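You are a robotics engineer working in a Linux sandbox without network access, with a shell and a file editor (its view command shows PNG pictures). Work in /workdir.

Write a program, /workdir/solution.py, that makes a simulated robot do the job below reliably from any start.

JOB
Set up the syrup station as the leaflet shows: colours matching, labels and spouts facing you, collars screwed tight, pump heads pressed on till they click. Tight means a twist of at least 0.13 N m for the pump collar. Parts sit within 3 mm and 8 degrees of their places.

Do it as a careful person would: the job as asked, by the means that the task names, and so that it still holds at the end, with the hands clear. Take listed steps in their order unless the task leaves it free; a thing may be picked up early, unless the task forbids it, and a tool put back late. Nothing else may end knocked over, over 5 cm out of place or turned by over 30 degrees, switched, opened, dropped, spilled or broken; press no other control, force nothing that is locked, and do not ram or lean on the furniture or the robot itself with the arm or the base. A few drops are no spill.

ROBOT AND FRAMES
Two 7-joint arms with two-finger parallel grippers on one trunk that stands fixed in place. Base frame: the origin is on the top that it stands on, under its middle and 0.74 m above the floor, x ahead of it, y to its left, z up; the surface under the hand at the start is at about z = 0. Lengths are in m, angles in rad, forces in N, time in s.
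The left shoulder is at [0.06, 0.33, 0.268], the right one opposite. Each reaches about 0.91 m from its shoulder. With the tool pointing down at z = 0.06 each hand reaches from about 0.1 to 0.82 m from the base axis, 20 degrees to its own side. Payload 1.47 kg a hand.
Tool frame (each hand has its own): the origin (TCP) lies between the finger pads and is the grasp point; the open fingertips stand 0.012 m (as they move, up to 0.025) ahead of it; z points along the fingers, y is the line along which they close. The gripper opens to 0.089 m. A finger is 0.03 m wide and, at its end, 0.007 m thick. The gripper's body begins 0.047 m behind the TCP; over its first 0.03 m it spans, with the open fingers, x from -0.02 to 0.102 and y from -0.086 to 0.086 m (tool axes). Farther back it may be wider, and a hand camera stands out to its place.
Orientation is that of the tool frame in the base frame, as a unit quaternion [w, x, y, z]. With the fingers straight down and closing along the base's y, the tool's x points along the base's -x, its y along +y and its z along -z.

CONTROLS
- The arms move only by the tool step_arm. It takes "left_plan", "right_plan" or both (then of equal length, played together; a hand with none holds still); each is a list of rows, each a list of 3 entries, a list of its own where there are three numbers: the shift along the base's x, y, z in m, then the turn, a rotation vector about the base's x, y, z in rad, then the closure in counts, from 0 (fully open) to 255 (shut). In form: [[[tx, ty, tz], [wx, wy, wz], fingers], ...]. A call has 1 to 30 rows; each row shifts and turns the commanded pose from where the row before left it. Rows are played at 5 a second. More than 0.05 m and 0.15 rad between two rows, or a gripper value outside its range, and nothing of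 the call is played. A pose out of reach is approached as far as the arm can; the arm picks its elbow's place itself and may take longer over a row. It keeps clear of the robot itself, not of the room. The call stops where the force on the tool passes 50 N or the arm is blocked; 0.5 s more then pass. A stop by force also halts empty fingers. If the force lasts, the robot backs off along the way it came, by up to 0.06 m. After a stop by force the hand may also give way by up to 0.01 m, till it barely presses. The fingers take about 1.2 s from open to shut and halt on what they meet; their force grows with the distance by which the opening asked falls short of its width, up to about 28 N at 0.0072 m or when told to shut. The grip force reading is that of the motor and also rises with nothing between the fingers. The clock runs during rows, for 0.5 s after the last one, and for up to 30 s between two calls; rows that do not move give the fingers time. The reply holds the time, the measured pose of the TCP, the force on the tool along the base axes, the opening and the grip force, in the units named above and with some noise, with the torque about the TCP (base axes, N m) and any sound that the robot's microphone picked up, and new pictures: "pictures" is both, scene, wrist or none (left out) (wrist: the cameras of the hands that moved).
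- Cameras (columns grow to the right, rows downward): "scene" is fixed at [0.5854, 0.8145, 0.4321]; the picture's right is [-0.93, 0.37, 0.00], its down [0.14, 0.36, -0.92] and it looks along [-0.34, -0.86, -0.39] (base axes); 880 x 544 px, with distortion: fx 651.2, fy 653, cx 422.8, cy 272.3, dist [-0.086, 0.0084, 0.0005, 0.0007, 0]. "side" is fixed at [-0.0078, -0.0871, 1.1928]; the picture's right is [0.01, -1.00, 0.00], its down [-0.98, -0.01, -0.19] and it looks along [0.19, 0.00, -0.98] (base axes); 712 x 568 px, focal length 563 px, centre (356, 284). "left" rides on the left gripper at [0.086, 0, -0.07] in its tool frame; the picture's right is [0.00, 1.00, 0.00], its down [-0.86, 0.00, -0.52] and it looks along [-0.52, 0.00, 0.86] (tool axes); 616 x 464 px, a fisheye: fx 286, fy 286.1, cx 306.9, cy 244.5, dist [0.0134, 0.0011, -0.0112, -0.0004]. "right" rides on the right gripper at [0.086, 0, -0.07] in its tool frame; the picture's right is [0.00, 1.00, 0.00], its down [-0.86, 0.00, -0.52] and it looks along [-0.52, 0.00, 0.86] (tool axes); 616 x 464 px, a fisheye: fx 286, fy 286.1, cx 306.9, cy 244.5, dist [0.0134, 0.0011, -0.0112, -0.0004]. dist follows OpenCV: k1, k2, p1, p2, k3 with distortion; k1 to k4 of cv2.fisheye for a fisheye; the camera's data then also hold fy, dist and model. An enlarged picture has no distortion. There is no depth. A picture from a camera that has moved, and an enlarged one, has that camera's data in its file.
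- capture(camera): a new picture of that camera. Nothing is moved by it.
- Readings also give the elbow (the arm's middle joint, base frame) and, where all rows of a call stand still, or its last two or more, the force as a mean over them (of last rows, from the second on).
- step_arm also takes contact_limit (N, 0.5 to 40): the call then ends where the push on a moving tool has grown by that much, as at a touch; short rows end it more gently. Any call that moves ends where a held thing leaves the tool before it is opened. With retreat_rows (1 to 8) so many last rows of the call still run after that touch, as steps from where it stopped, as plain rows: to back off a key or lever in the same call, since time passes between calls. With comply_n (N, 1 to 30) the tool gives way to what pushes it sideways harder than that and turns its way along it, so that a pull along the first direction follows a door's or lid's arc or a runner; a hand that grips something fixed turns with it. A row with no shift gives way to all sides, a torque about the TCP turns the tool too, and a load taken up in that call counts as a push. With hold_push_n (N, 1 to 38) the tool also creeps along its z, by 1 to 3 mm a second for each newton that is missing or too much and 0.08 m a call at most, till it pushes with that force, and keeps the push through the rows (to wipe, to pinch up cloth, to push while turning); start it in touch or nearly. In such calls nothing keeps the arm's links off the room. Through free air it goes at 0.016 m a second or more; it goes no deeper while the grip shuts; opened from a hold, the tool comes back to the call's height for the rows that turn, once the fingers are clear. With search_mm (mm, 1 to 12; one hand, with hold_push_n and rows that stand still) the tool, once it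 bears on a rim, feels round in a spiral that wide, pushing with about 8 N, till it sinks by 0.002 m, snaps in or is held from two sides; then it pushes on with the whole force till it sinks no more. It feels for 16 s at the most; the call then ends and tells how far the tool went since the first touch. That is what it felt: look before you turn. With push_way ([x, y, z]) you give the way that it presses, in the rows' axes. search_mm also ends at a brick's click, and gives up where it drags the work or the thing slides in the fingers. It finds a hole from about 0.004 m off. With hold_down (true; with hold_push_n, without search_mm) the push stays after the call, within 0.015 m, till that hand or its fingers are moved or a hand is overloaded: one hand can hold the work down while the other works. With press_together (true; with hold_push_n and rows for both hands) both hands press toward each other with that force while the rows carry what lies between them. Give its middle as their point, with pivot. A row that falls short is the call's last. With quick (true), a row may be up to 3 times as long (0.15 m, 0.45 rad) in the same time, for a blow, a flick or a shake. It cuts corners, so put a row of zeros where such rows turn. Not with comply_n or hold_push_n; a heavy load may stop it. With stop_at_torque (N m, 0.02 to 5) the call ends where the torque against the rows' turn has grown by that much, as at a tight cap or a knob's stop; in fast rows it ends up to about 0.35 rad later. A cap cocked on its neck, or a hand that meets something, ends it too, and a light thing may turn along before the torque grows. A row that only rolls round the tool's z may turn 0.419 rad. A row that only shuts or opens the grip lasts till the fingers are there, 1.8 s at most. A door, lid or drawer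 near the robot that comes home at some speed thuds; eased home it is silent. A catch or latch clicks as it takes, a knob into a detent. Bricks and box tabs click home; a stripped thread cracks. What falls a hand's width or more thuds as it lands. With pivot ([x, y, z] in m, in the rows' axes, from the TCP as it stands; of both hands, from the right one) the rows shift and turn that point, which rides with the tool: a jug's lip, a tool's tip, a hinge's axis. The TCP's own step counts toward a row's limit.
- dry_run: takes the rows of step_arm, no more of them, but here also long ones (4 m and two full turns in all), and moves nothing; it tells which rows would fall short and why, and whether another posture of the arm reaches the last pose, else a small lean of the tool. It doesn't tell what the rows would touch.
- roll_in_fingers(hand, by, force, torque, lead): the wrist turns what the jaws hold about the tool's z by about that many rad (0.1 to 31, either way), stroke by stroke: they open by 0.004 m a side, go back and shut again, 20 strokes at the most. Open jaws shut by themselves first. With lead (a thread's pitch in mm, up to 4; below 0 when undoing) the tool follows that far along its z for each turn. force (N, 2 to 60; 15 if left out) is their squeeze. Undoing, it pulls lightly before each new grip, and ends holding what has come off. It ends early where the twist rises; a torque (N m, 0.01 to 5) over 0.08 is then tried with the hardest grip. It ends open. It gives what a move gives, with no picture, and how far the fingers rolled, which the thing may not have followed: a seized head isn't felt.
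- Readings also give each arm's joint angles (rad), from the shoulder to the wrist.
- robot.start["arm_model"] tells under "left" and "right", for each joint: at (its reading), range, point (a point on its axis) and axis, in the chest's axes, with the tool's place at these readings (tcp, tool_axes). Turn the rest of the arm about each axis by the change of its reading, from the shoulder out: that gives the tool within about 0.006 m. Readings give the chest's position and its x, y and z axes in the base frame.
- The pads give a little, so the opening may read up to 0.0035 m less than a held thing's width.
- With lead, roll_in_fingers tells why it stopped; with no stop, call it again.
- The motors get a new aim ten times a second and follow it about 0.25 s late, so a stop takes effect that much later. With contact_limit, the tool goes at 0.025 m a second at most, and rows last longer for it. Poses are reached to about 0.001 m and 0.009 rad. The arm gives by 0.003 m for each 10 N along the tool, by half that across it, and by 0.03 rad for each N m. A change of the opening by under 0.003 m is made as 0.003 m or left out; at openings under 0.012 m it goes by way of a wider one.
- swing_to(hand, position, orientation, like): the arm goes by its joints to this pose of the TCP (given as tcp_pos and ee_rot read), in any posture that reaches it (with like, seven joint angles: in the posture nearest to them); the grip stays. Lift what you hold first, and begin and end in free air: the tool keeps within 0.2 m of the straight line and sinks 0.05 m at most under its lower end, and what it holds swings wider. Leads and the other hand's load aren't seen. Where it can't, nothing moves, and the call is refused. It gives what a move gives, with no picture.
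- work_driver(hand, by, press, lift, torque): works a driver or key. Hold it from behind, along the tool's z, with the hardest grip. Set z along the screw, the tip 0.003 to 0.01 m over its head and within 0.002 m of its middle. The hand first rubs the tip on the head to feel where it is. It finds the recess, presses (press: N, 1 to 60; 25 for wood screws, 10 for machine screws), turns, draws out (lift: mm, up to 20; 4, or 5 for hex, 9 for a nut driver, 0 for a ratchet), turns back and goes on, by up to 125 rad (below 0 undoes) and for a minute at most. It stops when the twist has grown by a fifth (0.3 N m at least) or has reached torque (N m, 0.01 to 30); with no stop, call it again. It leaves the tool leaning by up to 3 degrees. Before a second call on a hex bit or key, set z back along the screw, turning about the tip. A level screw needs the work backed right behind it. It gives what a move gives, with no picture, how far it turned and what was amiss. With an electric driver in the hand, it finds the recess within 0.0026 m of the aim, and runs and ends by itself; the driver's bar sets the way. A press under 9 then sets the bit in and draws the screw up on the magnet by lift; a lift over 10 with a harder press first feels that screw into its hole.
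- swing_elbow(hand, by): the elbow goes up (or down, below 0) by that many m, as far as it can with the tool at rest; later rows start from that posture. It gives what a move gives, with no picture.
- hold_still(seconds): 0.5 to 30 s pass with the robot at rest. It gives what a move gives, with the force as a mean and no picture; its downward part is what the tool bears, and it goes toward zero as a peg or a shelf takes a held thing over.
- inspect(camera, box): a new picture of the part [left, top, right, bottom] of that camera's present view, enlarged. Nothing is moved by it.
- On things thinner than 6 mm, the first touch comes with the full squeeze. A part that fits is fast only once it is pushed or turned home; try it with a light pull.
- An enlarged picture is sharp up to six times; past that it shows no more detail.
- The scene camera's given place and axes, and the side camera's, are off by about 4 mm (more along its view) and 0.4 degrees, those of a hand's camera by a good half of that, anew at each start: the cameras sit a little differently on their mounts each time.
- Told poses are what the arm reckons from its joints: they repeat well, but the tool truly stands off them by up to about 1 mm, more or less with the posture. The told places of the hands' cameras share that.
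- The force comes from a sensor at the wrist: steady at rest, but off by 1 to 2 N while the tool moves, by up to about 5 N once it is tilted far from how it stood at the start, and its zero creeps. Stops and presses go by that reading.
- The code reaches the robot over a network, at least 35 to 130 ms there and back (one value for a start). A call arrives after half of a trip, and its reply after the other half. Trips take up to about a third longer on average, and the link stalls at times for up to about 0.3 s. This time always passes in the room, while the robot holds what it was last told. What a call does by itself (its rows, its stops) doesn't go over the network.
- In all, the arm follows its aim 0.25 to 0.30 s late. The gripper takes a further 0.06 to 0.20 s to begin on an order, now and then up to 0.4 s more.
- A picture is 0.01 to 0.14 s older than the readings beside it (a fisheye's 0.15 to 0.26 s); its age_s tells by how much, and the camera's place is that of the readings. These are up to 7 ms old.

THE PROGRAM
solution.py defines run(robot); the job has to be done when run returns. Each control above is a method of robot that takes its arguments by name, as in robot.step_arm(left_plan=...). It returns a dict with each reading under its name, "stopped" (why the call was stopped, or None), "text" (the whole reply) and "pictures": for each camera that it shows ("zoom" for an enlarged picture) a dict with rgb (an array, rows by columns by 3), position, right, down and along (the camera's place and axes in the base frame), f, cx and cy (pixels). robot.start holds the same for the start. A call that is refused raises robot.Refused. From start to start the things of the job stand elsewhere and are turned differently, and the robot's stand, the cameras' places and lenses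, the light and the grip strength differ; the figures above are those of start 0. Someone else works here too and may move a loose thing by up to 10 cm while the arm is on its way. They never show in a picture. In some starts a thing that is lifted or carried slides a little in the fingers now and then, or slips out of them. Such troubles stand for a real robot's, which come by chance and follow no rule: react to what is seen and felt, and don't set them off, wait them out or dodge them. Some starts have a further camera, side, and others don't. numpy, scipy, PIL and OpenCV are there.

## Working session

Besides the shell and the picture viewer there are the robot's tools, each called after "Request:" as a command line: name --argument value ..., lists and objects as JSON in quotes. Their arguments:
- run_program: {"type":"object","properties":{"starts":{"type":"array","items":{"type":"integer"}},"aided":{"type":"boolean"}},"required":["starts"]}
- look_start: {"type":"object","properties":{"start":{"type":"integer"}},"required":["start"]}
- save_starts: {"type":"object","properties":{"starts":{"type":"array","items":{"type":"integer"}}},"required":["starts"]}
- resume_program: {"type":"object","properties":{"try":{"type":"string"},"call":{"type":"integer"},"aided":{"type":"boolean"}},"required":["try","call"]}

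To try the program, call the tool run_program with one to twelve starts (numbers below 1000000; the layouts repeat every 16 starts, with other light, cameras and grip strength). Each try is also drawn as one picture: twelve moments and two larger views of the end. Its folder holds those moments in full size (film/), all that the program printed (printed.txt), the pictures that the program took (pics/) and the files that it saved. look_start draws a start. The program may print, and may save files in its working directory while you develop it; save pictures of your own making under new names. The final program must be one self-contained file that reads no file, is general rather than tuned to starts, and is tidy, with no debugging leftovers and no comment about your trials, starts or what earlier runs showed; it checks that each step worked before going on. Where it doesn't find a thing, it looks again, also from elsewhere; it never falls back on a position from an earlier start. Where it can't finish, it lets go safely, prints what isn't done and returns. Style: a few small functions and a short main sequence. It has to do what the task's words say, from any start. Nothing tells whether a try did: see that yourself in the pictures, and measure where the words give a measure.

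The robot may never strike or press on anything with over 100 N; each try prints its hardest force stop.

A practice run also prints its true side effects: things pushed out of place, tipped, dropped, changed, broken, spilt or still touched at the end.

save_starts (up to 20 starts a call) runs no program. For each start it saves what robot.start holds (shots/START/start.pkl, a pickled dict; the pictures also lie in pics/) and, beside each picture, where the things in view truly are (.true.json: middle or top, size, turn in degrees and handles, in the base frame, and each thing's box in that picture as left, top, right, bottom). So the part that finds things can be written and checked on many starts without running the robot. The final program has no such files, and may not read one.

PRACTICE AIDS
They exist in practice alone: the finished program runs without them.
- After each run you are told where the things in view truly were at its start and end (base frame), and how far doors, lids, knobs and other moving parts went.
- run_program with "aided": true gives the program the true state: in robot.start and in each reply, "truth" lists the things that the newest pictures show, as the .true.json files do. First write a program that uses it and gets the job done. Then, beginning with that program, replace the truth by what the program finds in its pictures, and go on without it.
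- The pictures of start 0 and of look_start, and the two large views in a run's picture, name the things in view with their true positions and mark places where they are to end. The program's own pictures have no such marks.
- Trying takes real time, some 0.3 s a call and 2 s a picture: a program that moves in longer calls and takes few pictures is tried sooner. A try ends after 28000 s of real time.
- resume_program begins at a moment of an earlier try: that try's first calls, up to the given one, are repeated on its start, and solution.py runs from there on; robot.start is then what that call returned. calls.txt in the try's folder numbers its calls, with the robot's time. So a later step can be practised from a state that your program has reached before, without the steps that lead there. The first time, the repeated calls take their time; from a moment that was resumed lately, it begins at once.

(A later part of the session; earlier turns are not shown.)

```bash
. /workdir/dev/env; cd /workdir; cat src/6_*.py
```

```text
# ---------------------------------------------------------------- finding things

FLAT = np.array([0.008, 0.008, 0, 0, 0, 0.08])
# Ways in which a part may sit between the jaws: its tilt, its scatter, and how much better it has to suit the picture.
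SLIDES = [(0, [0.0015, 0.001, 0.001, 0.003, 0.006, 0.005], 0), (0, [0.004, 0.001, 0.005, 0.003, 0.006, 0.005], 0.05)] + [
    (tilt, [0.004, 0.001, 0.005, 0.01, 0.08, 0.015], 0.1 + 0.1 * abs(tilt)) for tilt in (0, 0.25, -0.25, 0.5, -0.5)]
MOUNT_SLOP = np.array([0.002, 0.002, 0.004, 0.005, 0.005, 0.005])
# The share of a thing's outline that has to be found.
SURE = {"pan": 0.6, "grate": 0.62, "bottle": 0.56, "pump": 0.68, "collar": 0.66, "head": 0.6}
REVERSED = [pose(yaw=np.pi)]
LOOKALIKES = {"rack": REVERSED, "stand": REVERSED, "grate": [pose(y=0.014), pose(y=-0.014)],
              "bottle": [pose(yaw=np.pi / 6), pose(yaw=-np.pi / 6)]}
SPOUT = np.linspace([-0.018, 0, 0.02], [-0.048, 0, 0.02], 10)
SPOUT_TURNS = np.array([pose(yaw=yaw) for yaw in np.arange(14) * np.pi / 7])
SWEEP = np.vstack([*apply(SPOUT_TURNS, SPOUT), skin_of("head")])
PALM = Solid((-29, -54, -150), (25, 54, -47))
LABEL = np.array([[(-0.0285, y, z) for y in np.linspace(-0.015, 0.015, 11)] for z in np.arange(0.02, 0.09, 0.001)])
STRIPS = np.array([[(x, y, 0.01) for y in np.linspace(-0.1, 0.1, 41)] for x in (-0.012, -0.004, 0.004, 0.012, -0.05, -0.04, 0.04, 0.05)])
CELLS = np.array(list(product(np.arange(-0.14, 0.8, 0.04), np.arange(-0.86, 0.87, 0.04), [0.02])))


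def photograph(scene, arm):
    arm.settle()
    picture = scene.robot.capture(camera=arm.side)["pictures"][arm.side]
    hand = [solid.grown(1.5) for solid in hand_solids(arm.width)[:7]] + [PALM]
    blinds = [solid.moved(arm.tool) for solid in hand] + arm.links(arm.joints)[:-7] + scene.partner(arm)
    return View(picture, camera_pose(picture) @ arm.mount_error, MAST + COLUMNS + blinds)


def enlarge(scene, arm, view, points):
    """The part of the view round these points, enlarged where that helps."""
    pixels = np.clip(view.project(points), 0, view.size)
    middle, half = (pixels.min(0) + pixels.max(0)) / 2, max(0.55 * np.ptp(pixels, axis=0).max() + 14, 45)
    if half > 190:
        return view
    box = np.clip(np.r_[middle - half, middle + half], 0, np.tile(view.size, 2)).astype(int)
    picture = scene.robot.inspect(camera=arm.side, box=box.tolist())["pictures"]["zoom"]
    return View(picture, view.camera @ inverse(camera_pose(view.picture)) @ camera_pose(picture), view.blinds, view.camera)


def readings(scene, thing, T):
    """The poses that a thing which seems to be at T may have: resting there, turned another way, or the other way up."""
    if thing.placed or thing is scene.leaflet or thing.is_seat(T) or thing.kind == "pump" and upright(T):
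        return [T]
    rest = rest_of(thing.kind, T).pose
    spot = T @ inverse(rest)
    spot = pose(*spot[:2, 3], scene.ground(thing, spot[:3, 3]), heading(spot))
    flips = [other.pose for other in RESTS[thing.kind] if other.pose is not rest and lying(other.pose) == lying(rest)]
    shifts = [np.eye(4), *(REVERSED if lying(rest) else LOOKALIKES.get(thing.kind, ()))]
    unsure = thing.kind == "head" or thing.upset and thing.kind not in TRAYS
    return [spot @ shift @ way for way in [rest, *flips * unsure] for shift in shifts]


def match(scene, view, thing, T, freedom=FLAT):
    """The pose near T at which a resting thing suits the picture best, and the share of its outline found there."""
    fits = [fit([view], thing, start, freedom, scene.cover(thing))[:2] for start in readings(scene, thing, T)]
    return max(fits, key=lambda result: result[1] + 0.06 * (thing.found and result is fits[0]))


def trace_spout(scene, view, head, T, share):
    """Tries a head's spout all round: its disc suits the picture whichever way that points."""
    starts = [start for start in T @ SPOUT_TURNS if view.shows(apply(start, SPOUT), scene.cover(head)).mean() > 0.7]
    fits = [fit([view], head, start, FLAT * [0.3, 0.3, 0, 0, 0, 1.5], scene.cover(head))[:2] for start in starts]
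    return max([(T, share)] + [result for result in fits if result[1] > max(share + 0.05, 0.65)], key=lambda result: result[1])


def locate(scene, arm, view, thing, T, freedom=FLAT, bar=0):
    """Measures a thing near the pose T in an enlarged picture. Tells whether it is there."""
    view = enlarge(scene, arm, view, apply(T, SWEEP if thing.kind == "head" else skin_of(thing.kind)))
    T, share = match(scene, view, thing, T, freedom)
    if thing.kind == "head" and 0.35 < share < 0.85 and not lying(T):
        T, share = trace_spout(scene, view, thing, T, share)
    if there := share > max(SURE.get(thing.kind, 0.5) * (0.8 if thing.found else 1), bar):
        scene.update(thing, T)
        thing.share = share
    return there


def guesses(scene, view, thing):
    """Poses that are worth a closer look for a missing thing."""
    if thing is scene.leaflet:
        wide = np.array([0.03, 0.04, 0, 0, 0, 0.1])
        return [match(scene, view, thing, scene.rack.pose @ pose(0.29, y), wide)[0] for y in (0, -0.09, 0.09)]
    poses = [] if thing.pose is None else [thing.pose]
    if thing.setbacks and thing.base.found:
        poses.append(thing.loose())
    rests = [rest.pose for rest in RESTS[thing.kind] if upright(rest.pose) or thing.upset and lying(rest.pose)]
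    if thing.kind == "pump":
        poses, rests = poses + [scene.stand.pose @ holder for holder in HOLDERS if scene.stand.found], rests[1:]
    area = [] if thing is scene.rack else [WORK_AREA.moved(scene.rack.pose)]
    for rest in rests:
        poses += [T for T in spots(scene, view, thing, rest) if not area or gap(T[:3, 3], area) < 0][:4]
    return poses


def is_dark(view, T):
    """Whether a tray at pose T is darker than what lies beside it, as the grate is and the pan is not."""
    darkness = sample(view.tone("dark"), view.project(apply(T, STRIPS)))
    return np.median(darkness[:4]) > np.median(darkness[4:]) + 0.2


def in_sight(scene, view, thing, T):
    """How much of a thing at pose T the view shows, if no other thing is known to be there."""
    if thing.kind in TRAYS and is_dark(view, T) != (thing.kind == "grate"):
        return 0
    holders = thing.bases() if thing.is_seat(T) else [scene.stand] if thing.kind == "pump" else []
    riders = [other for other in scene.things if other.placed and thing in other.bases()]
    skin, others = apply(T, skin_of(thing.kind)), scene.cover(thing, *holders, *riders, *scene.pumps * (thing is scene.stand))
    shown = view.shows(skin, others)
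    whole = thing.kind not in TRAYS or max(shown[end].mean() for end in tray_ends(thing.kind, skin_of(thing.kind))) > 0.7
    return shown.mean() * (whole and gap(skin, MAST + COLUMNS + others).min() > -0.004)


def look_for(scene, arm, view, thing):
    """Searches one picture for a missing thing."""
    matches = [match(scene, view, thing, guess) for guess in guesses(scene, view, thing)]
    for T, share in sorted(matches, key=lambda result: -result[1])[:4]:
        if share > 0.4 and in_sight(scene, view, thing, T) > 0.6 and locate(scene, arm, view, thing, T):
            thing.placed, thing.faces = thing.is_seat(thing.pose), dict.fromkeys(FACES * (thing.kind == "bottle"), 0)
            return


def suspects(bottle):
    """The turns of those faces of a bottle that may still bear its label, the likeliest first."""
    ranked = sorted(bottle.faces, key=lambda turn: -bottle.faces[turn])
    return [turn for turn in ranked if bottle.faces[turn] > bottle.faces[ranked[0]] - 0.25]


def readable(scene, view, bottle):
    """Those suspects among a bottle's faces that the view shows well."""
    faces = {turn: bottle.pose @ pose(yaw=turn) for turn in suspects(bottle)}
    return [turn for turn, face in faces.items()
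            if -(ray := view.eye - apply(face, LABEL[40])[5]) @ face[:3, 0] > 0.27 * norm(ray)
            and view.shows(apply(face, LABEL[15::10, ::2]), scene.cover(bottle)).mean() > 0.85]


def label_contrast(view, bottle, turn):
    """How much whiter the label's two bands are on a bottle's face than the colour below and between them."""
    rows = sample(view.tone("white") - view.tone(bottle.tone), view.project(apply(bottle.pose @ pose(yaw=turn), LABEL)))
    return max(min(np.percentile(rows[k + 10:k + 24], 30), np.percentile(rows[k + 43:k + 54], 30))
               - max(rows[k:k + 5].mean(), np.percentile(rows[k + 26:k + 41], 25)) for k in range(0, 16, 2))


def take_label(bottle):
    """Turns a bottle's frame to the face that most likely bears its label."""
    bottle.pose, bottle.faces = bottle.pose @ pose(yaw=suspects(bottle)[0]), {}


def read_label(scene, arm, view, bottle):
    """Weighs the faces that the view shows, till only one is left."""
    if shown := readable(scene, view, bottle):
        view = enlarge(scene, arm, view, bottle.skin())
    for turn in shown:
        bottle.faces[turn] += label_contrast(view, bottle, turn) - 0.4
    if len(suspects(bottle)) == 1:
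        take_label(bottle)


def unread(scene, things):
    return [thing for thing in things if thing.found and thing.faces and upright(thing.pose) and not scene.holder(thing)]


def scan(scene, arm, view, things):
    """Searches one picture for the missing things, for a better measure of the roughly known ones, and for labels."""
    for thing in things:
        if not thing.found and (scene.rack.found or thing is scene.rack):
            look_for(scene, arm, view, thing)
        elif thing.found and thing.share < 0.75 and not thing.placed and thing.kind != "pump" and not scene.holder(thing):
            if norm(thing.pose[:3, 3] - view.eye) < 0.6 and in_sight(scene, view, thing, thing.pose) > 0.9:
                locate(scene, arm, view, thing, thing.pose, bar=thing.share)
    for bottle in unread(scene, things):
        read_label(scene, arm, view, bottle)


@cache
def viewpoints(arm):
    """Joint angles from which this hand can look over the table, and the views that it would have."""
    tools = np.array([downward(x, y, VIEW_HEIGHT, yaw) for x, y, yaw in product(
        np.arange(-0.1, 0.6, 0.12), np.arange(-0.66, 0.67, 0.12), np.arange(8) * np.pi / 4)])
    joints, slack = arm.solve(tools, arm.posture(tools, 0))
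    blinds = [MAST + COLUMNS + [solid.moved(tool) for solid in hand_solids(OPEN)[:-2]] + arm.links(angles)[:-7]
              for tool, angles in zip(tools[slack > 0.25], joints[slack > 0.25])]
    return joints[slack > 0.25], [View(arm.lens, tool @ arm.mount, blind) for tool, blind in zip(tools[slack > 0.25], blinds)]


def choose_view(scene, arms, worth, used):
    """Takes one of the arms to the viewpoint, not yet used, whose view is worth most."""
    options = []
    for arm in arms:
        joints, views = viewpoints(arm)
        room = arm.gaps(joints, outer_skin(arm)[::5], scene.fixtures() + scene.solids([arm.load]) + scene.parked.get(arm, [])).min(1)
        options += [(worth(view) * (1 if arm is scene.active else 0.7), arm, angles, view)
                    for angles, view, free in zip(joints, views, room > 0.04) if free and view not in used]
    for _, arm, angles, view in sorted(options, key=lambda option: -option[0])[:12]:
        used.append(view)
        if take_turn(scene, arm, angles):
            return
    raise Failed("there is no way to a place to look from")


def sought(scene, things):
    """How much each cell of the table is worth looking at for these things: most where they were last seen."""
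    weights = np.zeros(len(CELLS))
    area = block(200, 400, -1000, 1000, at=pose(0.3)) if scene.rack.pose is None else WORK_AREA.moved(scene.rack.pose)
    for thing in things:
        if not thing.found:
            near = scene.rack.pose @ pose(0.29) if thing is scene.leaflet and scene.rack.found else thing.pose
            weights += 0.002 + (0 if near is None else 0.02 * (norm(CELLS[:, :2] - near[:2, 3], axis=1) < 0.15))
    return weights * (area.distance(CELLS) < 0)


def survey(scene, things, used):
    """Looks from a dozen places at most, till the things are found and the bottles' labels read."""
    interest = np.ones(len(CELLS))
    for _ in range(12):
        if all(thing.found for thing in things) and not unread(scene, things):
            return
        view = photograph(scene, scene.active)
        scan(scene, scene.active, view, things)
        cover, bottles = scene.cover(), unread(scene, things)
        covered = lambda view: view.shows(CELLS, cover) * np.clip(3.5 - 5 * norm(CELLS - view.eye, axis=1), 0, 1)
        interest *= 1 - 0.85 * covered(view)
        weights = interest * sought(scene, things)
        if bottles or weights.any():
            choose_view(scene, scene.arms, lambda view: covered(view) @ weights + sum(
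                len(readable(scene, view, bottle)) / len(suspects(bottle)) * (0.8 - norm(bottle.pose[:3, 3] - view.eye))
                for bottle in bottles), used)
    for bottle in unread(scene, things):
        take_label(bottle)


def find(scene, things):
    """Searches the table for those of the things that are missing, several times over if need be."""
    used = []
    for attempt in range(4):
        survey(scene, things, used)
        if not (missing := [thing for thing in things if not thing.found]):
            return
        print("Looking again for: " + ", ".join(map(str, missing)))
        for thing in things:  # it may have fallen over, or one thing may have been taken for another
            thing.upset, thing.share = thing.upset or thing in missing, 0
            thing.found &= attempt != 1 or thing.placed or thing.base is None or bool(scene.holder(thing))
    raise Stuck("not found: " + ", ".join(map(str, missing)))


def calibrate(scene, arm):
    """Measures how a hand's camera sits on its mount, from pictures of the rack taken from three sides."""
    rack, views, used = scene.rack, [], []
    for count in range(6):
        choose_view(scene, [arm], lambda view: 3 + view.shows(rack.skin()[::9]).mean() - norm(view.eye - rack.pose[:3, 3]) - sum(
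            0.5 * max(view.mount[:3, 0] @ earlier.mount[:3, 0] + 0.3, 0) for earlier in views), used)
        wide = photograph(scene, arm)
        views.append(enlarge(scene, arm, wide, rack.skin()))
        scan(scene, arm, wide, [scene.leaflet, scene.stand])
        T, share, error = fit(views[-3:], rack, rack.pose, FLAT, scene.cover(rack), slop=MOUNT_SLOP)
        if count >= 2 and share > 0.6:
            arm.mount_error, rack.share, scene.stand.share = error, share, 0
            return scene.update(rack, T)
    rack.found = False
    raise Failed(f"the {arm.side} camera can't be set by the rack")


def review(scene, arm, view):
    """Checks that the loose things round the hand are still where they were."""
    for thing in scene.things:
        loose = thing.found and not thing.placed and thing is not arm.load and thing.kind not in ("pump", "leaflet")
        if loose and norm(thing.skin()[:, :2] - arm.tool[:2, 3], axis=1).min() < 0.15:
            if view.shows(thing.skin(), scene.cover(thing)).mean() > 0.6:
                thing.found = (fit([view], thing, thing.pose, FLAT / 3, scene.cover(thing))[1] > 0.5
                               or locate(scene, arm, view, thing, thing.pose))
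    if missing := [str(thing) for thing in scene.things if not thing.found]:
        raise Failed("no longer in its place: " + ", ".join(missing))


def measure_load(scene, arm, view):
    """Measures how the held part sits: as it was last seen, as it was taken, or slid from there. Tells whether it showed."""
    thing, pads = arm.load, pose(z=fingertip(arm.width) - 0.006)
    view, best, best_share = enlarge(scene, arm, view, thing.skin()), None, 0.35
    ways = [(pads @ pose(pitch=tilt) @ inverse(pads) @ arm.first_grasp, *rest) for tilt, *rest in SLIDES]
    for grasp, scatter, handicap in ways[:None if thing.kind in TRAYS else 3] + [(arm.grasp, SLIDES[0][1], 0.04)]:
        if best_share + handicap < 1:
            scatter = np.multiply(scatter, [1, 1, 1, 1, 1, 8 if thing.kind == "head" else 1])
            T, share, _ = fit([view], thing, arm.tool @ grasp, scatter, scene.cover(thing), arm.tool @ pads)
            if share - handicap > best_share:
                best, best_share = T, share - handicap
    if best is not None:
        thing.pose, arm.grasp = best, inverse(arm.tool) @ best
    return best is not None
```

```bash
. /workdir/dev/env; cd /workdir; cat src/7_*.py
```

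```text
# ---------------------------------------------------------------- choosing an arm, a grip and a way down

TOPS = {"pan": 0.004, "grate": 0.02, "head": 0.0275}  # where the shut fingertips meet a part's middle
ENTRY = {"pan": 0.002, "grate": 0.002, "bottle": 0.032, "pump": 0.088, "collar": 0.044, "head": 0.002}
PITCHES = (0, 0.25, -0.25, 0.4, -0.4, 0.55, -0.55, 0.7, -0.7)
SHIFTS = np.array([(0, 0, 0)] + [(reach * np.cos(angle), reach * np.sin(angle), 0)
                                 for reach in (0.05, 0.11) for angle in np.arange(8) * np.pi / 4])
SWIVELS = np.array([0, 0.5, -0.5, 1, -1])
DETOUR = 6  # the cost of setting a part down on its way

Way = namedtuple("Way", "cost arm at grip depth hover joints")
NO_WAY = Way(np.inf, *[None] * 6)


def cheapest(ways):
    return min(ways, key=lambda way: way.cost, default=NO_WAY)


def grips(hold, pitches=PITCHES, frame=np.eye(4)):
    """Tool poses for a hold in the part's frame, each with its cost, the plainest first."""
    options = []
    for pitch, (ahead, aside), yaw in product(pitches, hold.places, np.radians(hold.yaws)):
        pads = pose(yaw=yaw) @ downward(ahead, aside, hold.tips + 0.008 * np.cos(pitch) + 0.015 * abs(np.sin(pitch)), 0, pitch)
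        cost = (12 if ahead else 2.5) * abs(pitch) + 12 * abs(ahead) + (ahead > 0)
        options.append((cost, frame @ pads @ pose(z=0.008 - fingertip(hold.width))))
    return sorted(options, key=lambda option: option[0])


def approach(scene, arm, thing, at, grip, widths, depth, carry=True):
    """The best way down to a grip on a thing at a pose: from free air to depth above it, then straight down."""
    tool, part = at @ grip, apply(at, skin_of(thing.kind))
    repeats = sum(np.exp(-norm((tool - T)[:3] * [0.5, 0.5, 0.5, 12]) ** 2) for used, T in scene.tried if used is arm)
    if repeats > 2.5 or norm(tool[:2, 3] - SHOULDERS[arm.side]) > 0.88:
        return NO_WAY
    nest = [] if misfit(at, thing.goal(), 0.025, np.pi) else thing.bases()
    hand = np.vstack([hand_skin(width) for width in widths])
    strangers = scene.fixtures() + scene.parked[arm] + scene.solids([thing, *nest])
    obstacles = strangers + [solid for base in nest for solid in base.solids()]
    own = [solid.moved(at) for solid in SHAPES[thing.kind]]
    if gaps(apply(tool, hand)[None], obstacles).min() < 0.002:
        return NO_WAY
    if arm.load is not thing and gap(apply(tool, hand_skin(max(widths))), own).min() < 0.001:
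        return NO_WAY

    lift = max(scene.free_height() + sag(thing) - min(part[:, 2].min(), tool[2, 3] - 0.025), depth)
    paths = np.tile(tool, (len(SHIFTS), 5, 1, 1))
    paths[..., :3, 3] += np.array([1, 0.67, 0.33, 0, 0])[:, None] * (SHIFTS[:, None] + [0, 0, lift - depth])
    paths[:, :4, 2, 3] += depth
    seeds = np.vstack([arm.posture(paths[:, 0], swivel) for swivel in SWIVELS])
    hovers, slack = arm.solve(np.tile(paths[:, 0], (len(SWIVELS), 1, 1)), seeds)
    lows, low_slack = arm.solve(np.tile(tool, (len(SWIVELS), 1, 1)), hovers[::len(SHIFTS)])
    lows, slack = lows.repeat(len(SHIFTS), 0), np.minimum(slack, low_slack.repeat(len(SHIFTS)))
    costs = (3 * np.maximum(0.5 - slack, 0) + 0.08 * np.abs(lows[:, 6]) + 0.5 * np.abs(hovers[:, 2])
             + 5 * np.tile(norm(SHIFTS, axis=1), len(SWIVELS)) + 1.5 * repeats)
    costs[(slack < 0.05) | (np.abs(hovers - lows).max(1) > 1.5)] = np.inf

    bearing = gaps(part[None], obstacles)[0] < 0.003
    bearing[0] = bearing[len(strangers):] = True
    best = NO_WAY
    for index in np.argsort(costs)[:30]:
        if costs[index] >= best.cost:
            break
        path = paths[index % len(SHIFTS)]
        room = np.minimum(gaps(apply(path, hand), obstacles), arm.link_gaps(np.linspace(hovers[index], lows[index], 5), obstacles))
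        carried = gaps(apply(path[:4] @ inverse(tool), part), obstacles).min(0)
        carried[1:1 + len(BARRED)] += 0.02  # a part may come nearer to a column than a hand
        carried[len(strangers):] += 0.02 * thing.placed
        room = np.minimum(room.min(0), carried if carry else FAR)
        cost = costs[index] + 2 * norm(np.maximum(1 - room[~bearing] / 0.02, 0) ** 2)
        if room.min() > 0.002 and cost < best.cost:
            best = Way(cost, arm, at, grip, depth, path[0], hovers[index])
    return best


def way_in(scene, arm, thing, grip):
    """The best way to bring a part to its place, with this grip on it."""
    hold, depth = HOLDS[thing.kind], 0.025 + ENTRY[thing.kind]
    seats = (raised(thing.goal(), hold.spare) @ turn for turn in turns(thing.kind))
    return cheapest(approach(scene, arm, thing, seat, grip, (hold.width, hold.release), depth) for seat in seats)


def counter_grip(kind, grip, width):
    """The plainest usual grip on a part that keeps clear of a hand which already has this grip on it, if there is one."""
    hold, giver = HOLDS[kind], [solid.moved(grip) for solid in hand_solids(width)]
    taker = np.vstack([hand_skin(hold.width), hand_skin(hold.opening)])
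    return next((T for _, T in grips(hold, [0]) if gap(apply(T, taker), giver).min() > 0.002), None)


def onward_cost(scene, arm, thing, rest, grip):
    """What it costs to bring a part to its place from this grip: by way of the other hand if it is not upright."""
    if not upright(rest.pose):
        arm, grip = scene.other(arm), counter_grip(thing.kind, grip, rest.hold.width)
    cost = np.inf if grip is None else way_in(scene, arm, thing, grip).cost
    return cost if cost < np.inf else DETOUR + 10 * (thing.kind == "pump")


def way_to_pick(scene, thing, at):
    """The best way to pick a part up from a pose, counting what it then costs to bring it to its place."""
    rest, best, onward = rest_of(thing.kind, at), NO_WAY, {}
    hold, depth = rest.hold, 0.1 if thing.kind == "pump" and upright(at) else 0.035
    for (cost, grip), arm in product(grips(hold, frame=inverse(rest.pose)), scene.arms):
        if cost >= best.cost:
            break
        way = approach(scene, arm, thing, at, grip, (hold.width, hold.opening), depth)
        cost += way.cost + (0 if arm is scene.active else 0.2)
        if cost < best.cost:
            key = arm, min(tuple((turn @ grip).round(3).flat) for turn in turns(thing.kind))
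            onward[key] = onward.get(key) or onward_cost(scene, arm, thing, rest, grip)
            best = cheapest([best, way._replace(cost=cost + onward[key])])
    return best


def way_to_work(scene, thing, hold):
    """The best way to come straight down on a part, without lifting it."""
    options = grips(hold._replace(places=[(0, 0)]), [0], inverse(rest_of(thing.kind, thing.pose).pose))
    return cheapest(approach(scene, arm, thing, thing.pose, grip, (hold.width, hold.opening), 0.03, carry=False)
                    for (_, grip), arm in product(options, scene.arms))


def way_to_shove(scene, thing):
    """A way to bring the shut fingertips down beside a part, and the shift with which they then shove it to more room."""
    skin = thing.skin()
    middle, floor = skin.mean(0), skin[:, 2].min() + 0.003
    others = [solid for solid in BARRED + MAST + PLUGS + scene.solids([thing]) if solid.bounds[1, 2] > floor]
    room = lambda shift: np.sqrt(np.abs(gaps(skin + np.outer([0.3, 0.6, 1], shift)[:, None], others))).sum()
    ranked = sorted(SHIFTS[1:9], key=room, reverse=True)
    for rank, lean in sorted(product(range(6), (0, 0.35, 0.7)), key=lambda option: option[0] + 6 * option[1]):
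        forward = ranked[rank] / norm(ranked[rank])
        for _ in range(60 if lean else 20):
            toward, yaw, aside, z = CHANCE.uniform([-np.pi, -np.pi, -0.012, floor], [np.pi, np.pi, 0.012, floor + 0.01])
            x, y, _ = middle - forward * (((middle - skin) @ forward).max() + 0.02) + aside * np.cross(forward, [0, 0, 1])
            grip = inverse(thing.pose) @ pose(x, y, z + 0.01 * lean, toward, lean) @ downward(0, 0, fingertip(0), yaw)
            for arm in scene.arms:
                ways = (approach(scene, arm, thing, pose(*share * forward) @ thing.pose, grip, [0], 0.04, carry=False)
                        for share in (0.07, 0.035, 0))
                if all((way := option).cost < np.inf for option in ways):
                    return way, 0.07 * forward
    return NO_WAY, None


def way_to_set_down(scene, arm):
    """A way to put the held part down where it can be taken with a better grip: a pump in the stand, others on the table."""
    thing, (rest, hold), area = arm.load, arm.rest, WORK_AREA.moved(scene.rack.pose)
    places = [pose(x, y, 0, yaw) @ rest for x, y, _ in sorted(CELLS, key=lambda cell: np.hypot(cell[0] - 0.25, cell[1]))
              for yaw in FACES]
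    others, depth = TRUNK + scene.solids([thing]), 0.025
    if thing.kind == "pump" and upright(rest):
        places = [scene.stand.pose @ holder @ turn for turn in turns("pump") for holder in HOLDERS]
        others, depth = TRUNK + scene.solids([thing, scene.stand]), depth + ENTRY["pump"]
    free = (at for at in places if area.distance(part := apply(at, skin_of(thing.kind))).max() < -0.045
            and gaps(part[None], others).min() > 0.025)
    ways = (approach(scene, arm, thing, at, inverse(arm.grasp), (hold.width, hold.release), depth) for at in islice(free, 240))
    best = NO_WAY
    for way in islice((way for way in ways if way.cost < np.inf), 12):
        best = cheapest([best, way._replace(cost=way.cost + min(way_to_pick(scene, thing, way.at).cost, 2 * DETOUR))])
        if best.cost < 3:
            break
    return best


def any_posture(scene, arm, tool):
    """The easiest joint angles that hold the tool at a pose in free air, and their cost."""
    seeds = arm.posture(np.tile(tool, (60, 1, 1)), 0)
    seeds[:, 4:] = np.random.default_rng(0).uniform([-2.5, 0.3, -3], [2.5, 2.5, 3], (60, 3))
    joints, slack = arm.solve(np.tile(tool, (60, 1, 1)), seeds)
    room = arm.gaps(joints, hand_skin(OPEN)[::3], scene.fixtures() + scene.solids([arm.load])).min(1)
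    costs = np.where((slack > 0.3) & (room > 0.03), norm(joints[:, [1, 4, 6]], axis=1), np.inf)
    return joints[costs.argmin()], costs.min()


def meeting(scene, giver, grip):
    """Joint angles for both arms at which the other hand stands 0.08 m short of this grip on the giver's load."""
    taker, side, options = scene.other(giver), np.sign(SHOULDERS[giver.side][1]), []
    spins = np.array([nudge([0, 0, 0, *spin]) for spin in CHANCE.uniform(-np.pi, np.pi, (2000, 3))])
    inward = (spins @ inverse(giver.grasp))[:, :3, 2] @ [0.2, -side, -0.6] + (spins @ grip)[:, :3, 2] @ [0.2, side, -0.6]
    for spin in spins[np.argsort(-inward)[:30]]:
        at = pose(CHANCE.uniform(0.24, 0.38), 0, CHANCE.uniform(0.33, 0.42)) @ spin
        give, cost = any_posture(scene, giver, at @ inverse(giver.grasp))
        take, more = any_posture(scene, taker, at @ grip @ pose(z=-0.08))
        if taker.gaps(take[None], hand_skin(OPEN)[::3], giver.body(give, BERTH)).min() > 0.005:
            options.append((cost + more, give, take))
    cost, give, take = min(options, key=lambda option: option[0], default=(np.inf, None, None))
    if cost == np.inf:
        raise Failed(f"there is no room to turn the {giver.load} over")
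    return give, take
```

```bash
. /workdir/dev/env; cd /workdir; cat src/8_*.py src/9_*.py
```

```text
# ---------------------------------------------------------------- handling

def go_over(scene, thing, way, opening=None):
    """Takes the hand to the top of its way down, and checks that the rest of the way is in reach and clear."""
    if way.cost == np.inf:
        scene.tried.clear()
        if not scene.holder(thing):
            scene.doubt(thing)
        raise Failed(f"there is no room to handle the {thing}")
    arm, tool = way.arm, way.at @ way.grip
    scene.tried.append((arm, tool))
    if opening is not None:
        arm.jaws(opening)
    if not take_turn(scene, arm, way.joints):
        raise Failed(f"there is no way to the {thing}")
    rows = arm.rows_between(arm.aim, raised(tool, way.depth), 0.03) + arm.rows_between(raised(tool, way.depth), tool, 0.03)
    if "every row is in reach" not in scene.robot.dry_run(**{f"{arm.side}_plan": rows})["text"]:
        raise Failed(f"the {arm.side} hand can't get down to the {thing}")
    scene.tried.pop()
    view = photograph(scene, arm)
    if arm.load and measure_load(scene, arm, view) and misfit(inverse(arm.grasp), way.grip, 0.008, 0.08):
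        raise Failed(f"the {thing} has slid between the jaws")
    review(scene, arm, view)
    scene.tried.append((arm, tool))
    arm.way_out = way


def lower(arm, target, step=0.005):
    if not arm.move(target, step, contact_limit=6):
        raise Failed(f"the {arm.side} hand was stopped on its way down")


def holding(arm):
    return abs(arm.width - arm.rest.hold.width) < min(0.005, 0.6 * arm.rest.hold.width)


def notice_loss(arm):
    """Takes note of a part that is no longer between the jaws."""
    if arm.load and not holding(arm):
        print(f"The {arm.load} has slipped out of the jaws.")
        arm.load.found, arm.load.upset = False, True
        arm.load.setbacks += 1
        let_go(arm, arm.rest.hold.opening)


def withdraw(arm):
    """Goes back up to free air, the way that the hand came down."""
    way, arm.way_out = arm.way_out, None
    notice_loss(arm)
    for _ in range(2 if way else 0):
        rise = max((way.at @ way.grip)[2, 3] + way.depth - arm.aim[2, 3], 0)
        arrived = arm.move(raised(arm.aim, rise), 0.01) and arm.move(way.hover, 0.025)
        notice_loss(arm)
        if arrived:
            return


def reach(scene, thing, way, opening):
    """Brings the jaws to their place on a thing, after a close look at it."""
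    arm, landmark = way.arm, thing.landmark()
    go_over(scene, thing, way, opening)
    lower(arm, raised(way.at @ way.grip, way.depth))
    if not (there := locate(scene, arm, photograph(scene, arm), landmark, landmark.pose, FLAT / 2)):
        scene.doubt(landmark)
    if not there or misfit(thing.pose, way.at, 0.012, 0.2):
        raise Failed(f"the {thing} is not where it was")
    lower(arm, raised(thing.pose @ way.grip, way.depth))
    lower(arm, raised(thing.pose @ way.grip, 0.012))
    lower(arm, thing.pose @ way.grip, 0.003)


def square_up(arm):
    """Turns the jaws till they lie flat on a bottle's faces. Askew, they close less far."""
    hold, way, before = HOLDS["bottle"], 1, np.inf
    for _ in range(4):
        askew = (arm.width - hold.width) / 0.035
        if not 0.025 < askew < 0.4:
            return
        way, before = way if askew < before else -way, askew
        arm.jaws(hold.opening)
        arm.move(arm.aim @ arm.grasp @ pose(yaw=way * min(askew, 0.15)) @ inverse(arm.grasp), 0.01)
        arm.jaws(hold.width - 0.012)


def grip(arm, thing, rest):
    arm.load, arm.rest, arm.patience = thing, rest, thing.setbacks + 2
    arm.grasp = arm.first_grasp = inverse(arm.aim) @ thing.pose
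    arm.jaws(max(rest.hold.width - 0.012, 0))
    if thing.kind == "bottle" and upright(thing.pose):
        square_up(arm)
    if not holding(arm):
        let_go(arm, rest.hold.opening)
        raise Failed(f"the jaws missed the {thing}")


def let_go(arm, opening):
    arm.load = None
    arm.jaws(opening)


def pick(scene, thing):
    way, rest = way_to_pick(scene, thing, thing.pose), rest_of(thing.kind, thing.pose)
    if way.cost == np.inf and (thing.kind not in ("bottle", "pump") or lying(thing.pose)):
        return shove(scene, thing)
    reach(scene, thing, way, rest.hold.opening)
    grip(way.arm, thing, rest)
    thing.placed = False


def shove(scene, thing):
    """Shoves a part that is hemmed in to where it has more room."""
    way, shift = way_to_shove(scene, thing)
    reach(scene, thing, way, 0)
    way.arm.move(pose(*shift) @ way.arm.aim, 0.003, contact_limit=4)
    way.arm.move(pose(*-0.1 * shift) @ way.arm.aim, 0.003)
    way.arm.way_out = way._replace(hover=pose(*0.5 * shift) @ way.hover)
    thing.pose, thing.found, thing.placed, thing.upset = pose(*0.7 * shift) @ thing.pose, False, False, True


def hand_over(scene, giver):
    """Passes a part that was not upright to the other hand, which takes it with the usual grip."""
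    thing, taker = giver.load, scene.other(giver)
    rest, usual = RESTS[thing.kind][0], counter_grip(thing.kind, inverse(giver.first_grasp), giver.rest.hold.width)
    if usual is None or thing.setbacks > giver.patience:
        return set_down(scene, giver)
    give, take = meeting(scene, giver, usual)
    taker.jaws(rest.hold.opening)
    if not (take_turn(scene, giver, give) and travel(scene, taker, take)):
        raise Failed(f"the hands can't meet to turn the {thing} over")
    measure_load(scene, giver, photograph(scene, giver))
    ready, target = taker.aim, thing.pose @ usual
    try:
        lower(taker, target @ pose(z=-0.03))
        lower(taker, target, 0.003)
        grip(taker, thing, rest)
        let_go(giver, giver.rest.hold.release)
        giver.move(giver.aim @ pose(z=-0.06), 0.005)
    finally:
        taker.move(ready, 0.005)
    scene.active = giver


def set_down(scene, arm):
    """Puts the held part down out of its place."""
    thing, way = arm.load, way_to_set_down(scene, arm)
    go_over(scene, thing, way)
    lower(arm, raised(way.at @ inverse(arm.grasp), way.depth))
    lower(arm, raised(way.at @ inverse(arm.grasp), 0.006))
    arm.move(raised(way.at @ inverse(arm.grasp), -0.002), 0.0015, contact_limit=5)
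    let_go(arm, arm.rest.hold.release)
    thing.pose, thing.found = way.at, thing.setbacks <= arm.patience and not thing.faces


def line_up(scene, way):
    """Lines the held part up over its place, both seen in one picture. Gives the tool pose that seats it."""
    arm, thing, landmark = way.arm, way.arm.load, way.arm.load.base.landmark()
    offset, target = inverse(thing.goal()) @ way.at, way.at @ inverse(arm.grasp)
    for _ in range(3):
        lower(arm, raised(target, way.depth))
        view = photograph(scene, arm)
        if not measure_load(scene, arm, view):
            raise Failed(f"the {thing} can't be made out between the jaws")
        if not locate(scene, arm, view, landmark, landmark.pose, FLAT / 3):
            scene.doubt(landmark)
            raise Failed(f"the {landmark} can't be made out under the {thing}")
        lag = pose(*(arm.aim - arm.tool)[:2, 3])
        target = lag @ thing.goal() @ offset @ inverse(arm.grasp)
        if not misfit(raised(target, way.depth), arm.aim, 0.002, 0.03):
            break
    lower(arm, raised(target, way.depth))
    return target


def seat(arm, target):
    """Lowers the held part till the tool is at the target; where it meets a rim, it feels for the way in."""
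    kind = arm.load.kind
    lower(arm, raised(target, ENTRY[kind] + 0.005))
    arm.move(raised(target, -0.002), 0.003 if kind == "pump" else 0.002, contact_limit=6)
    high = lambda: arm.tool[2, 3] > target[2, 3] + (-0.001 if kind == "head" else 0.003)
    for options in ({"rows": 6}, {"search_mm": 4}):
        if high():
            arm.push(14 if kind == "head" else 7, **options)
    if high() or arm.tool[2, 3] < target[2, 3] - 0.0065:
        raise Failed(f"the {arm.load} did not go into its place")


def slide_in(arm, target):
    """Dips the further end of a tray into its place and slides it up to the wall there, so that the other end will fall in."""
    tray, end = target @ arm.grasp, -np.sign(inverse(arm.grasp)[1, 3])
    dipped = tray @ pose(y=-0.016 * end, roll=-0.055 * end) @ inverse(arm.grasp)
    lower(arm, raised(dipped, 0.012))
    arm.move(dipped, 0.002, contact_limit=6)
    if arm.tool[2, 3] > dipped[2, 3] + 0.004:
        raise Failed(f"the {arm.load} did not go into its place")
    if arm.move(pose(*0.036 * end * tray[:3, 1]) @ arm.aim, 0.0006, contact_limit=3.5):
        arm.move(pose(*-0.02 * end * tray[:3, 1]) @ arm.aim, 0.002)


def put(scene, arm):
    """Puts the held part in its place, or else down where it can be looked at and taken with a better grip."""
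    thing = arm.load
    if thing.setbacks:
        measure_load(scene, arm, photograph(scene, arm))
    way = way_in(scene, arm, thing, inverse(arm.grasp))
    if thing.kind != "pump" and (way.cost > DETOUR + 1 or thing.setbacks > arm.patience or thing.faces) or way.cost == np.inf:
        return set_down(scene, arm)
    go_over(scene, thing, way)
    (slide_in if thing.kind in TRAYS else seat)(arm, line_up(scene, way))
    let_go(arm, HOLDS[thing.kind].release)
    thing.pose, thing.placed = thing.loose(), True
    if thing.kind == "bottle":
        thing.faces = dict(zip(FACES, (0.2, 0, 0, 0)))
    if thing.kind not in TRAYS:
        check(scene, arm, thing)


def check(scene, arm, thing):
    """Makes sure by a picture from above that a part is at its place."""
    withdraw(arm)
    if not locate(scene, arm, photograph(scene, arm), thing, thing.pose, FLAT / 4) or not thing.is_seat(thing.pose):
        thing.found = thing.placed = scene.rack.found = False
        thing.upset = True
        raise Failed(f"the {thing} does not sit right")


def poise(scene, thing):
    """Brings the shut fingertips to just above the middle of a part that is in its place. Gives the arm."""
    way = way_to_work(scene, thing, Hold(0, 0, 0, TOPS[thing.kind] + 0.013))
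    reach(scene, thing, way, 0)
    return way.arm


def proud(arm, thing):
    """How far a part stands above its place, felt with the shut fingertips."""
    level = thing.goal()[2, 3] + TOPS[thing.kind] + fingertip(0)
    arm.move(raised(arm.aim, level - 0.004 - arm.aim[2, 3]), 0.001, contact_limit=4)
    return arm.tool[2, 3] - level


def feel_over(scene, tray):
    """Feels which way up a tray has fallen: when it is upright, a pan's middle is low and a grate's high."""
    tray.upset, way = False, way_to_work(scene, tray, Hold(0, 0, 0, 0.03))
    reach(scene, tray, way, 0)
    way.arm.move(raised(way.arm.aim, -0.021), 0.001, contact_limit=4)
    high = way.arm.tool[2, 3] - fingertip(0) > 0.012
    if upright(tray.pose) != (high == (tray.kind == "grate")):
        tray.pose = tray.pose @ TUMBLED[tray.kind][0].pose


def bed_in(scene, tray):
    """Feels whether a tray lies flat in its place, and rubs it in if it has caught on the rim."""
    arm = poise(scene, tray)
    for search in (3, 5, 0):
        if (height := proud(arm, tray)) < 0.0008 or not search:
            break
        arm.push(6, search_mm=search)
        arm.move(raised(arm.aim, 0.006), 0.003)
    if not -0.003 < height < 0.0008:
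        tray.pose, tray.placed, tray.found = raised(tray.goal(), HOLDS[tray.kind].spare), False, height > 0
        raise Failed(f"the {tray} does not lie flat")
    tray.pose = tray.goal()


def screw(scene, collar):
    """Screws a collar down till it is tight."""
    way = way_to_work(scene, collar, HOLDS["collar"])
    reach(scene, collar, way, HOLDS["collar"].opening)
    arm, start = way.arm, way.arm.tool[2, 3]
    reply = arm.read(scene.robot.roll_in_fingers(hand=arm.side, by=20, force=15, torque=0.2, lead=3))
    arm.aim = arm.tool
    arm.jaws(HOLDS["collar"].opening)
    collar.pose = raised(collar.pose, max(arm.tool[2, 3] - start, collar.goal()[2, 3] - collar.pose[2, 3]))
    if "rose to the torque" not in str(reply["stopped"]) or collar.pose[2, 3] > collar.goal()[2, 3] + 0.001:
        raise Failed("a collar is not tight yet")


def align(scene, head):
    """Turns a head, where it sits, so that its spout comes round to the front."""
    way = way_to_work(scene, head, HOLDS["head"])
    reach(scene, head, way, HOLDS["head"].opening)
    arm, askew = way.arm, np.clip(heading(inverse(head.goal()) @ head.pose), -0.3, 0.3)
    grip(arm, head, RESTS["head"][0])
    arm.move(head.pose @ pose(yaw=-askew) @ inverse(arm.grasp), 0.01, stop_at_torque=0.5)
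    let_go(arm, HOLDS["head"].release)
    check(scene, arm, head)


def press(scene, head):
    """Presses a head, harder and harder, till it clicks."""
    arm = poise(scene, head)
    above = arm.aim
    if proud(arm, head) > 0.002:
        for force in (12, 20, 26, 32, 38, 38):
            if "heard" in arm.push(force, 8, comply_n=1.5):
                break
        arm.move(raised(arm.aim, 0.045), 0.005)
        arm.aim = arm.tool  # the arm has sprung back
        arm.move(above, 0.005)
    height = proud(arm, head)
    head.pose = raised(head.pose, head.goal()[2, 3] + height - head.pose[2, 3])
    if height > 0.002:
        raise Failed(f"the {head} did not click")
    check(scene, arm, head)


# ---------------------------------------------------------------- the job

FINISHES = {"pan": bed_in, "grate": bed_in, "collar": screw, "head": press}


def get_bearings(scene):
    """Finds the rack and sets both hands' cameras by it."""
    for arm in scene.arms:
        arm.move(raised(arm.tool, max(VIEW_HEIGHT - arm.tool[2, 3], 0)))
    waiting = [scene.active, scene.other(scene.active)]
    for _ in range(6):
        with suppress(Failed):
            find(scene, [scene.rack])
            calibrate(scene, waiting[0])
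            waiting.pop(0)
        if not waiting:
            return
    raise Stuck("the cameras can't be set by the rack")


def advance(scene, part):
    """Does the next thing that a part needs: into a hand, the right way up, into its place, fast."""
    find(scene, scene.things)
    if arm := scene.holder(part):
        (put if upright(arm.rest.pose) else hand_over)(scene, arm)
    elif part.kind in TRAYS and part.upset and not part.is_seat(part.pose):
        feel_over(scene, part)
    elif not part.sits():
        (align if part.placed and part.kind == "head" else pick)(scene, part)
    else:
        if part.kind in FINISHES:
            FINISHES[part.kind](scene, part)
        part.done = part.sits()


def do_step(scene, parts):
    """Does one step of the leaflet. A part that gives trouble is tried again after the others."""
    for _ in range(25 * len(parts)):
        part = min(parts, key=lambda part: (part.done, not scene.holder(part), part.setbacks))
        if part.done:
            return
        try:
            advance(scene, part)
        except Failed as trouble:
            print(f"Trying again: {trouble}")
            part.setbacks += 1
        for arm in scene.arms:
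            withdraw(arm)
        if part.done:
            scene.tried.clear()
    raise Stuck(f"the {part} won't go into its place")


def finish(scene):
    """Puts down whatever is still held and takes the hands clear."""
    for arm in scene.arms:
        for _ in range(3):
            with suppress(Failed):
                if arm.load:
                    set_down(scene, arm)
            withdraw(arm)
        if arm.load:
            top = arm.aim
            arm.move(raised(top, -top[2, 3]), 0.002, contact_limit=4)
            let_go(arm, arm.rest.hold.release)
            arm.move(top, 0.01)
    for arm in (scene.active, scene.other(scene.active)):
        with suppress(Failed):
            park(scene, arm)


def run(robot):
    scene = Scene(robot)
    try:
        get_bearings(scene)
        for parts in scene.steps:
            do_step(scene, parts)
    except Stuck as trouble:
        print(f"Stopped: {trouble}")
    finish(scene)
    left = [str(part) for parts in scene.steps for part in parts if not part.done]
    print("Not done: " + ", ".join(left) if left else "The syrup station is set up.")
```

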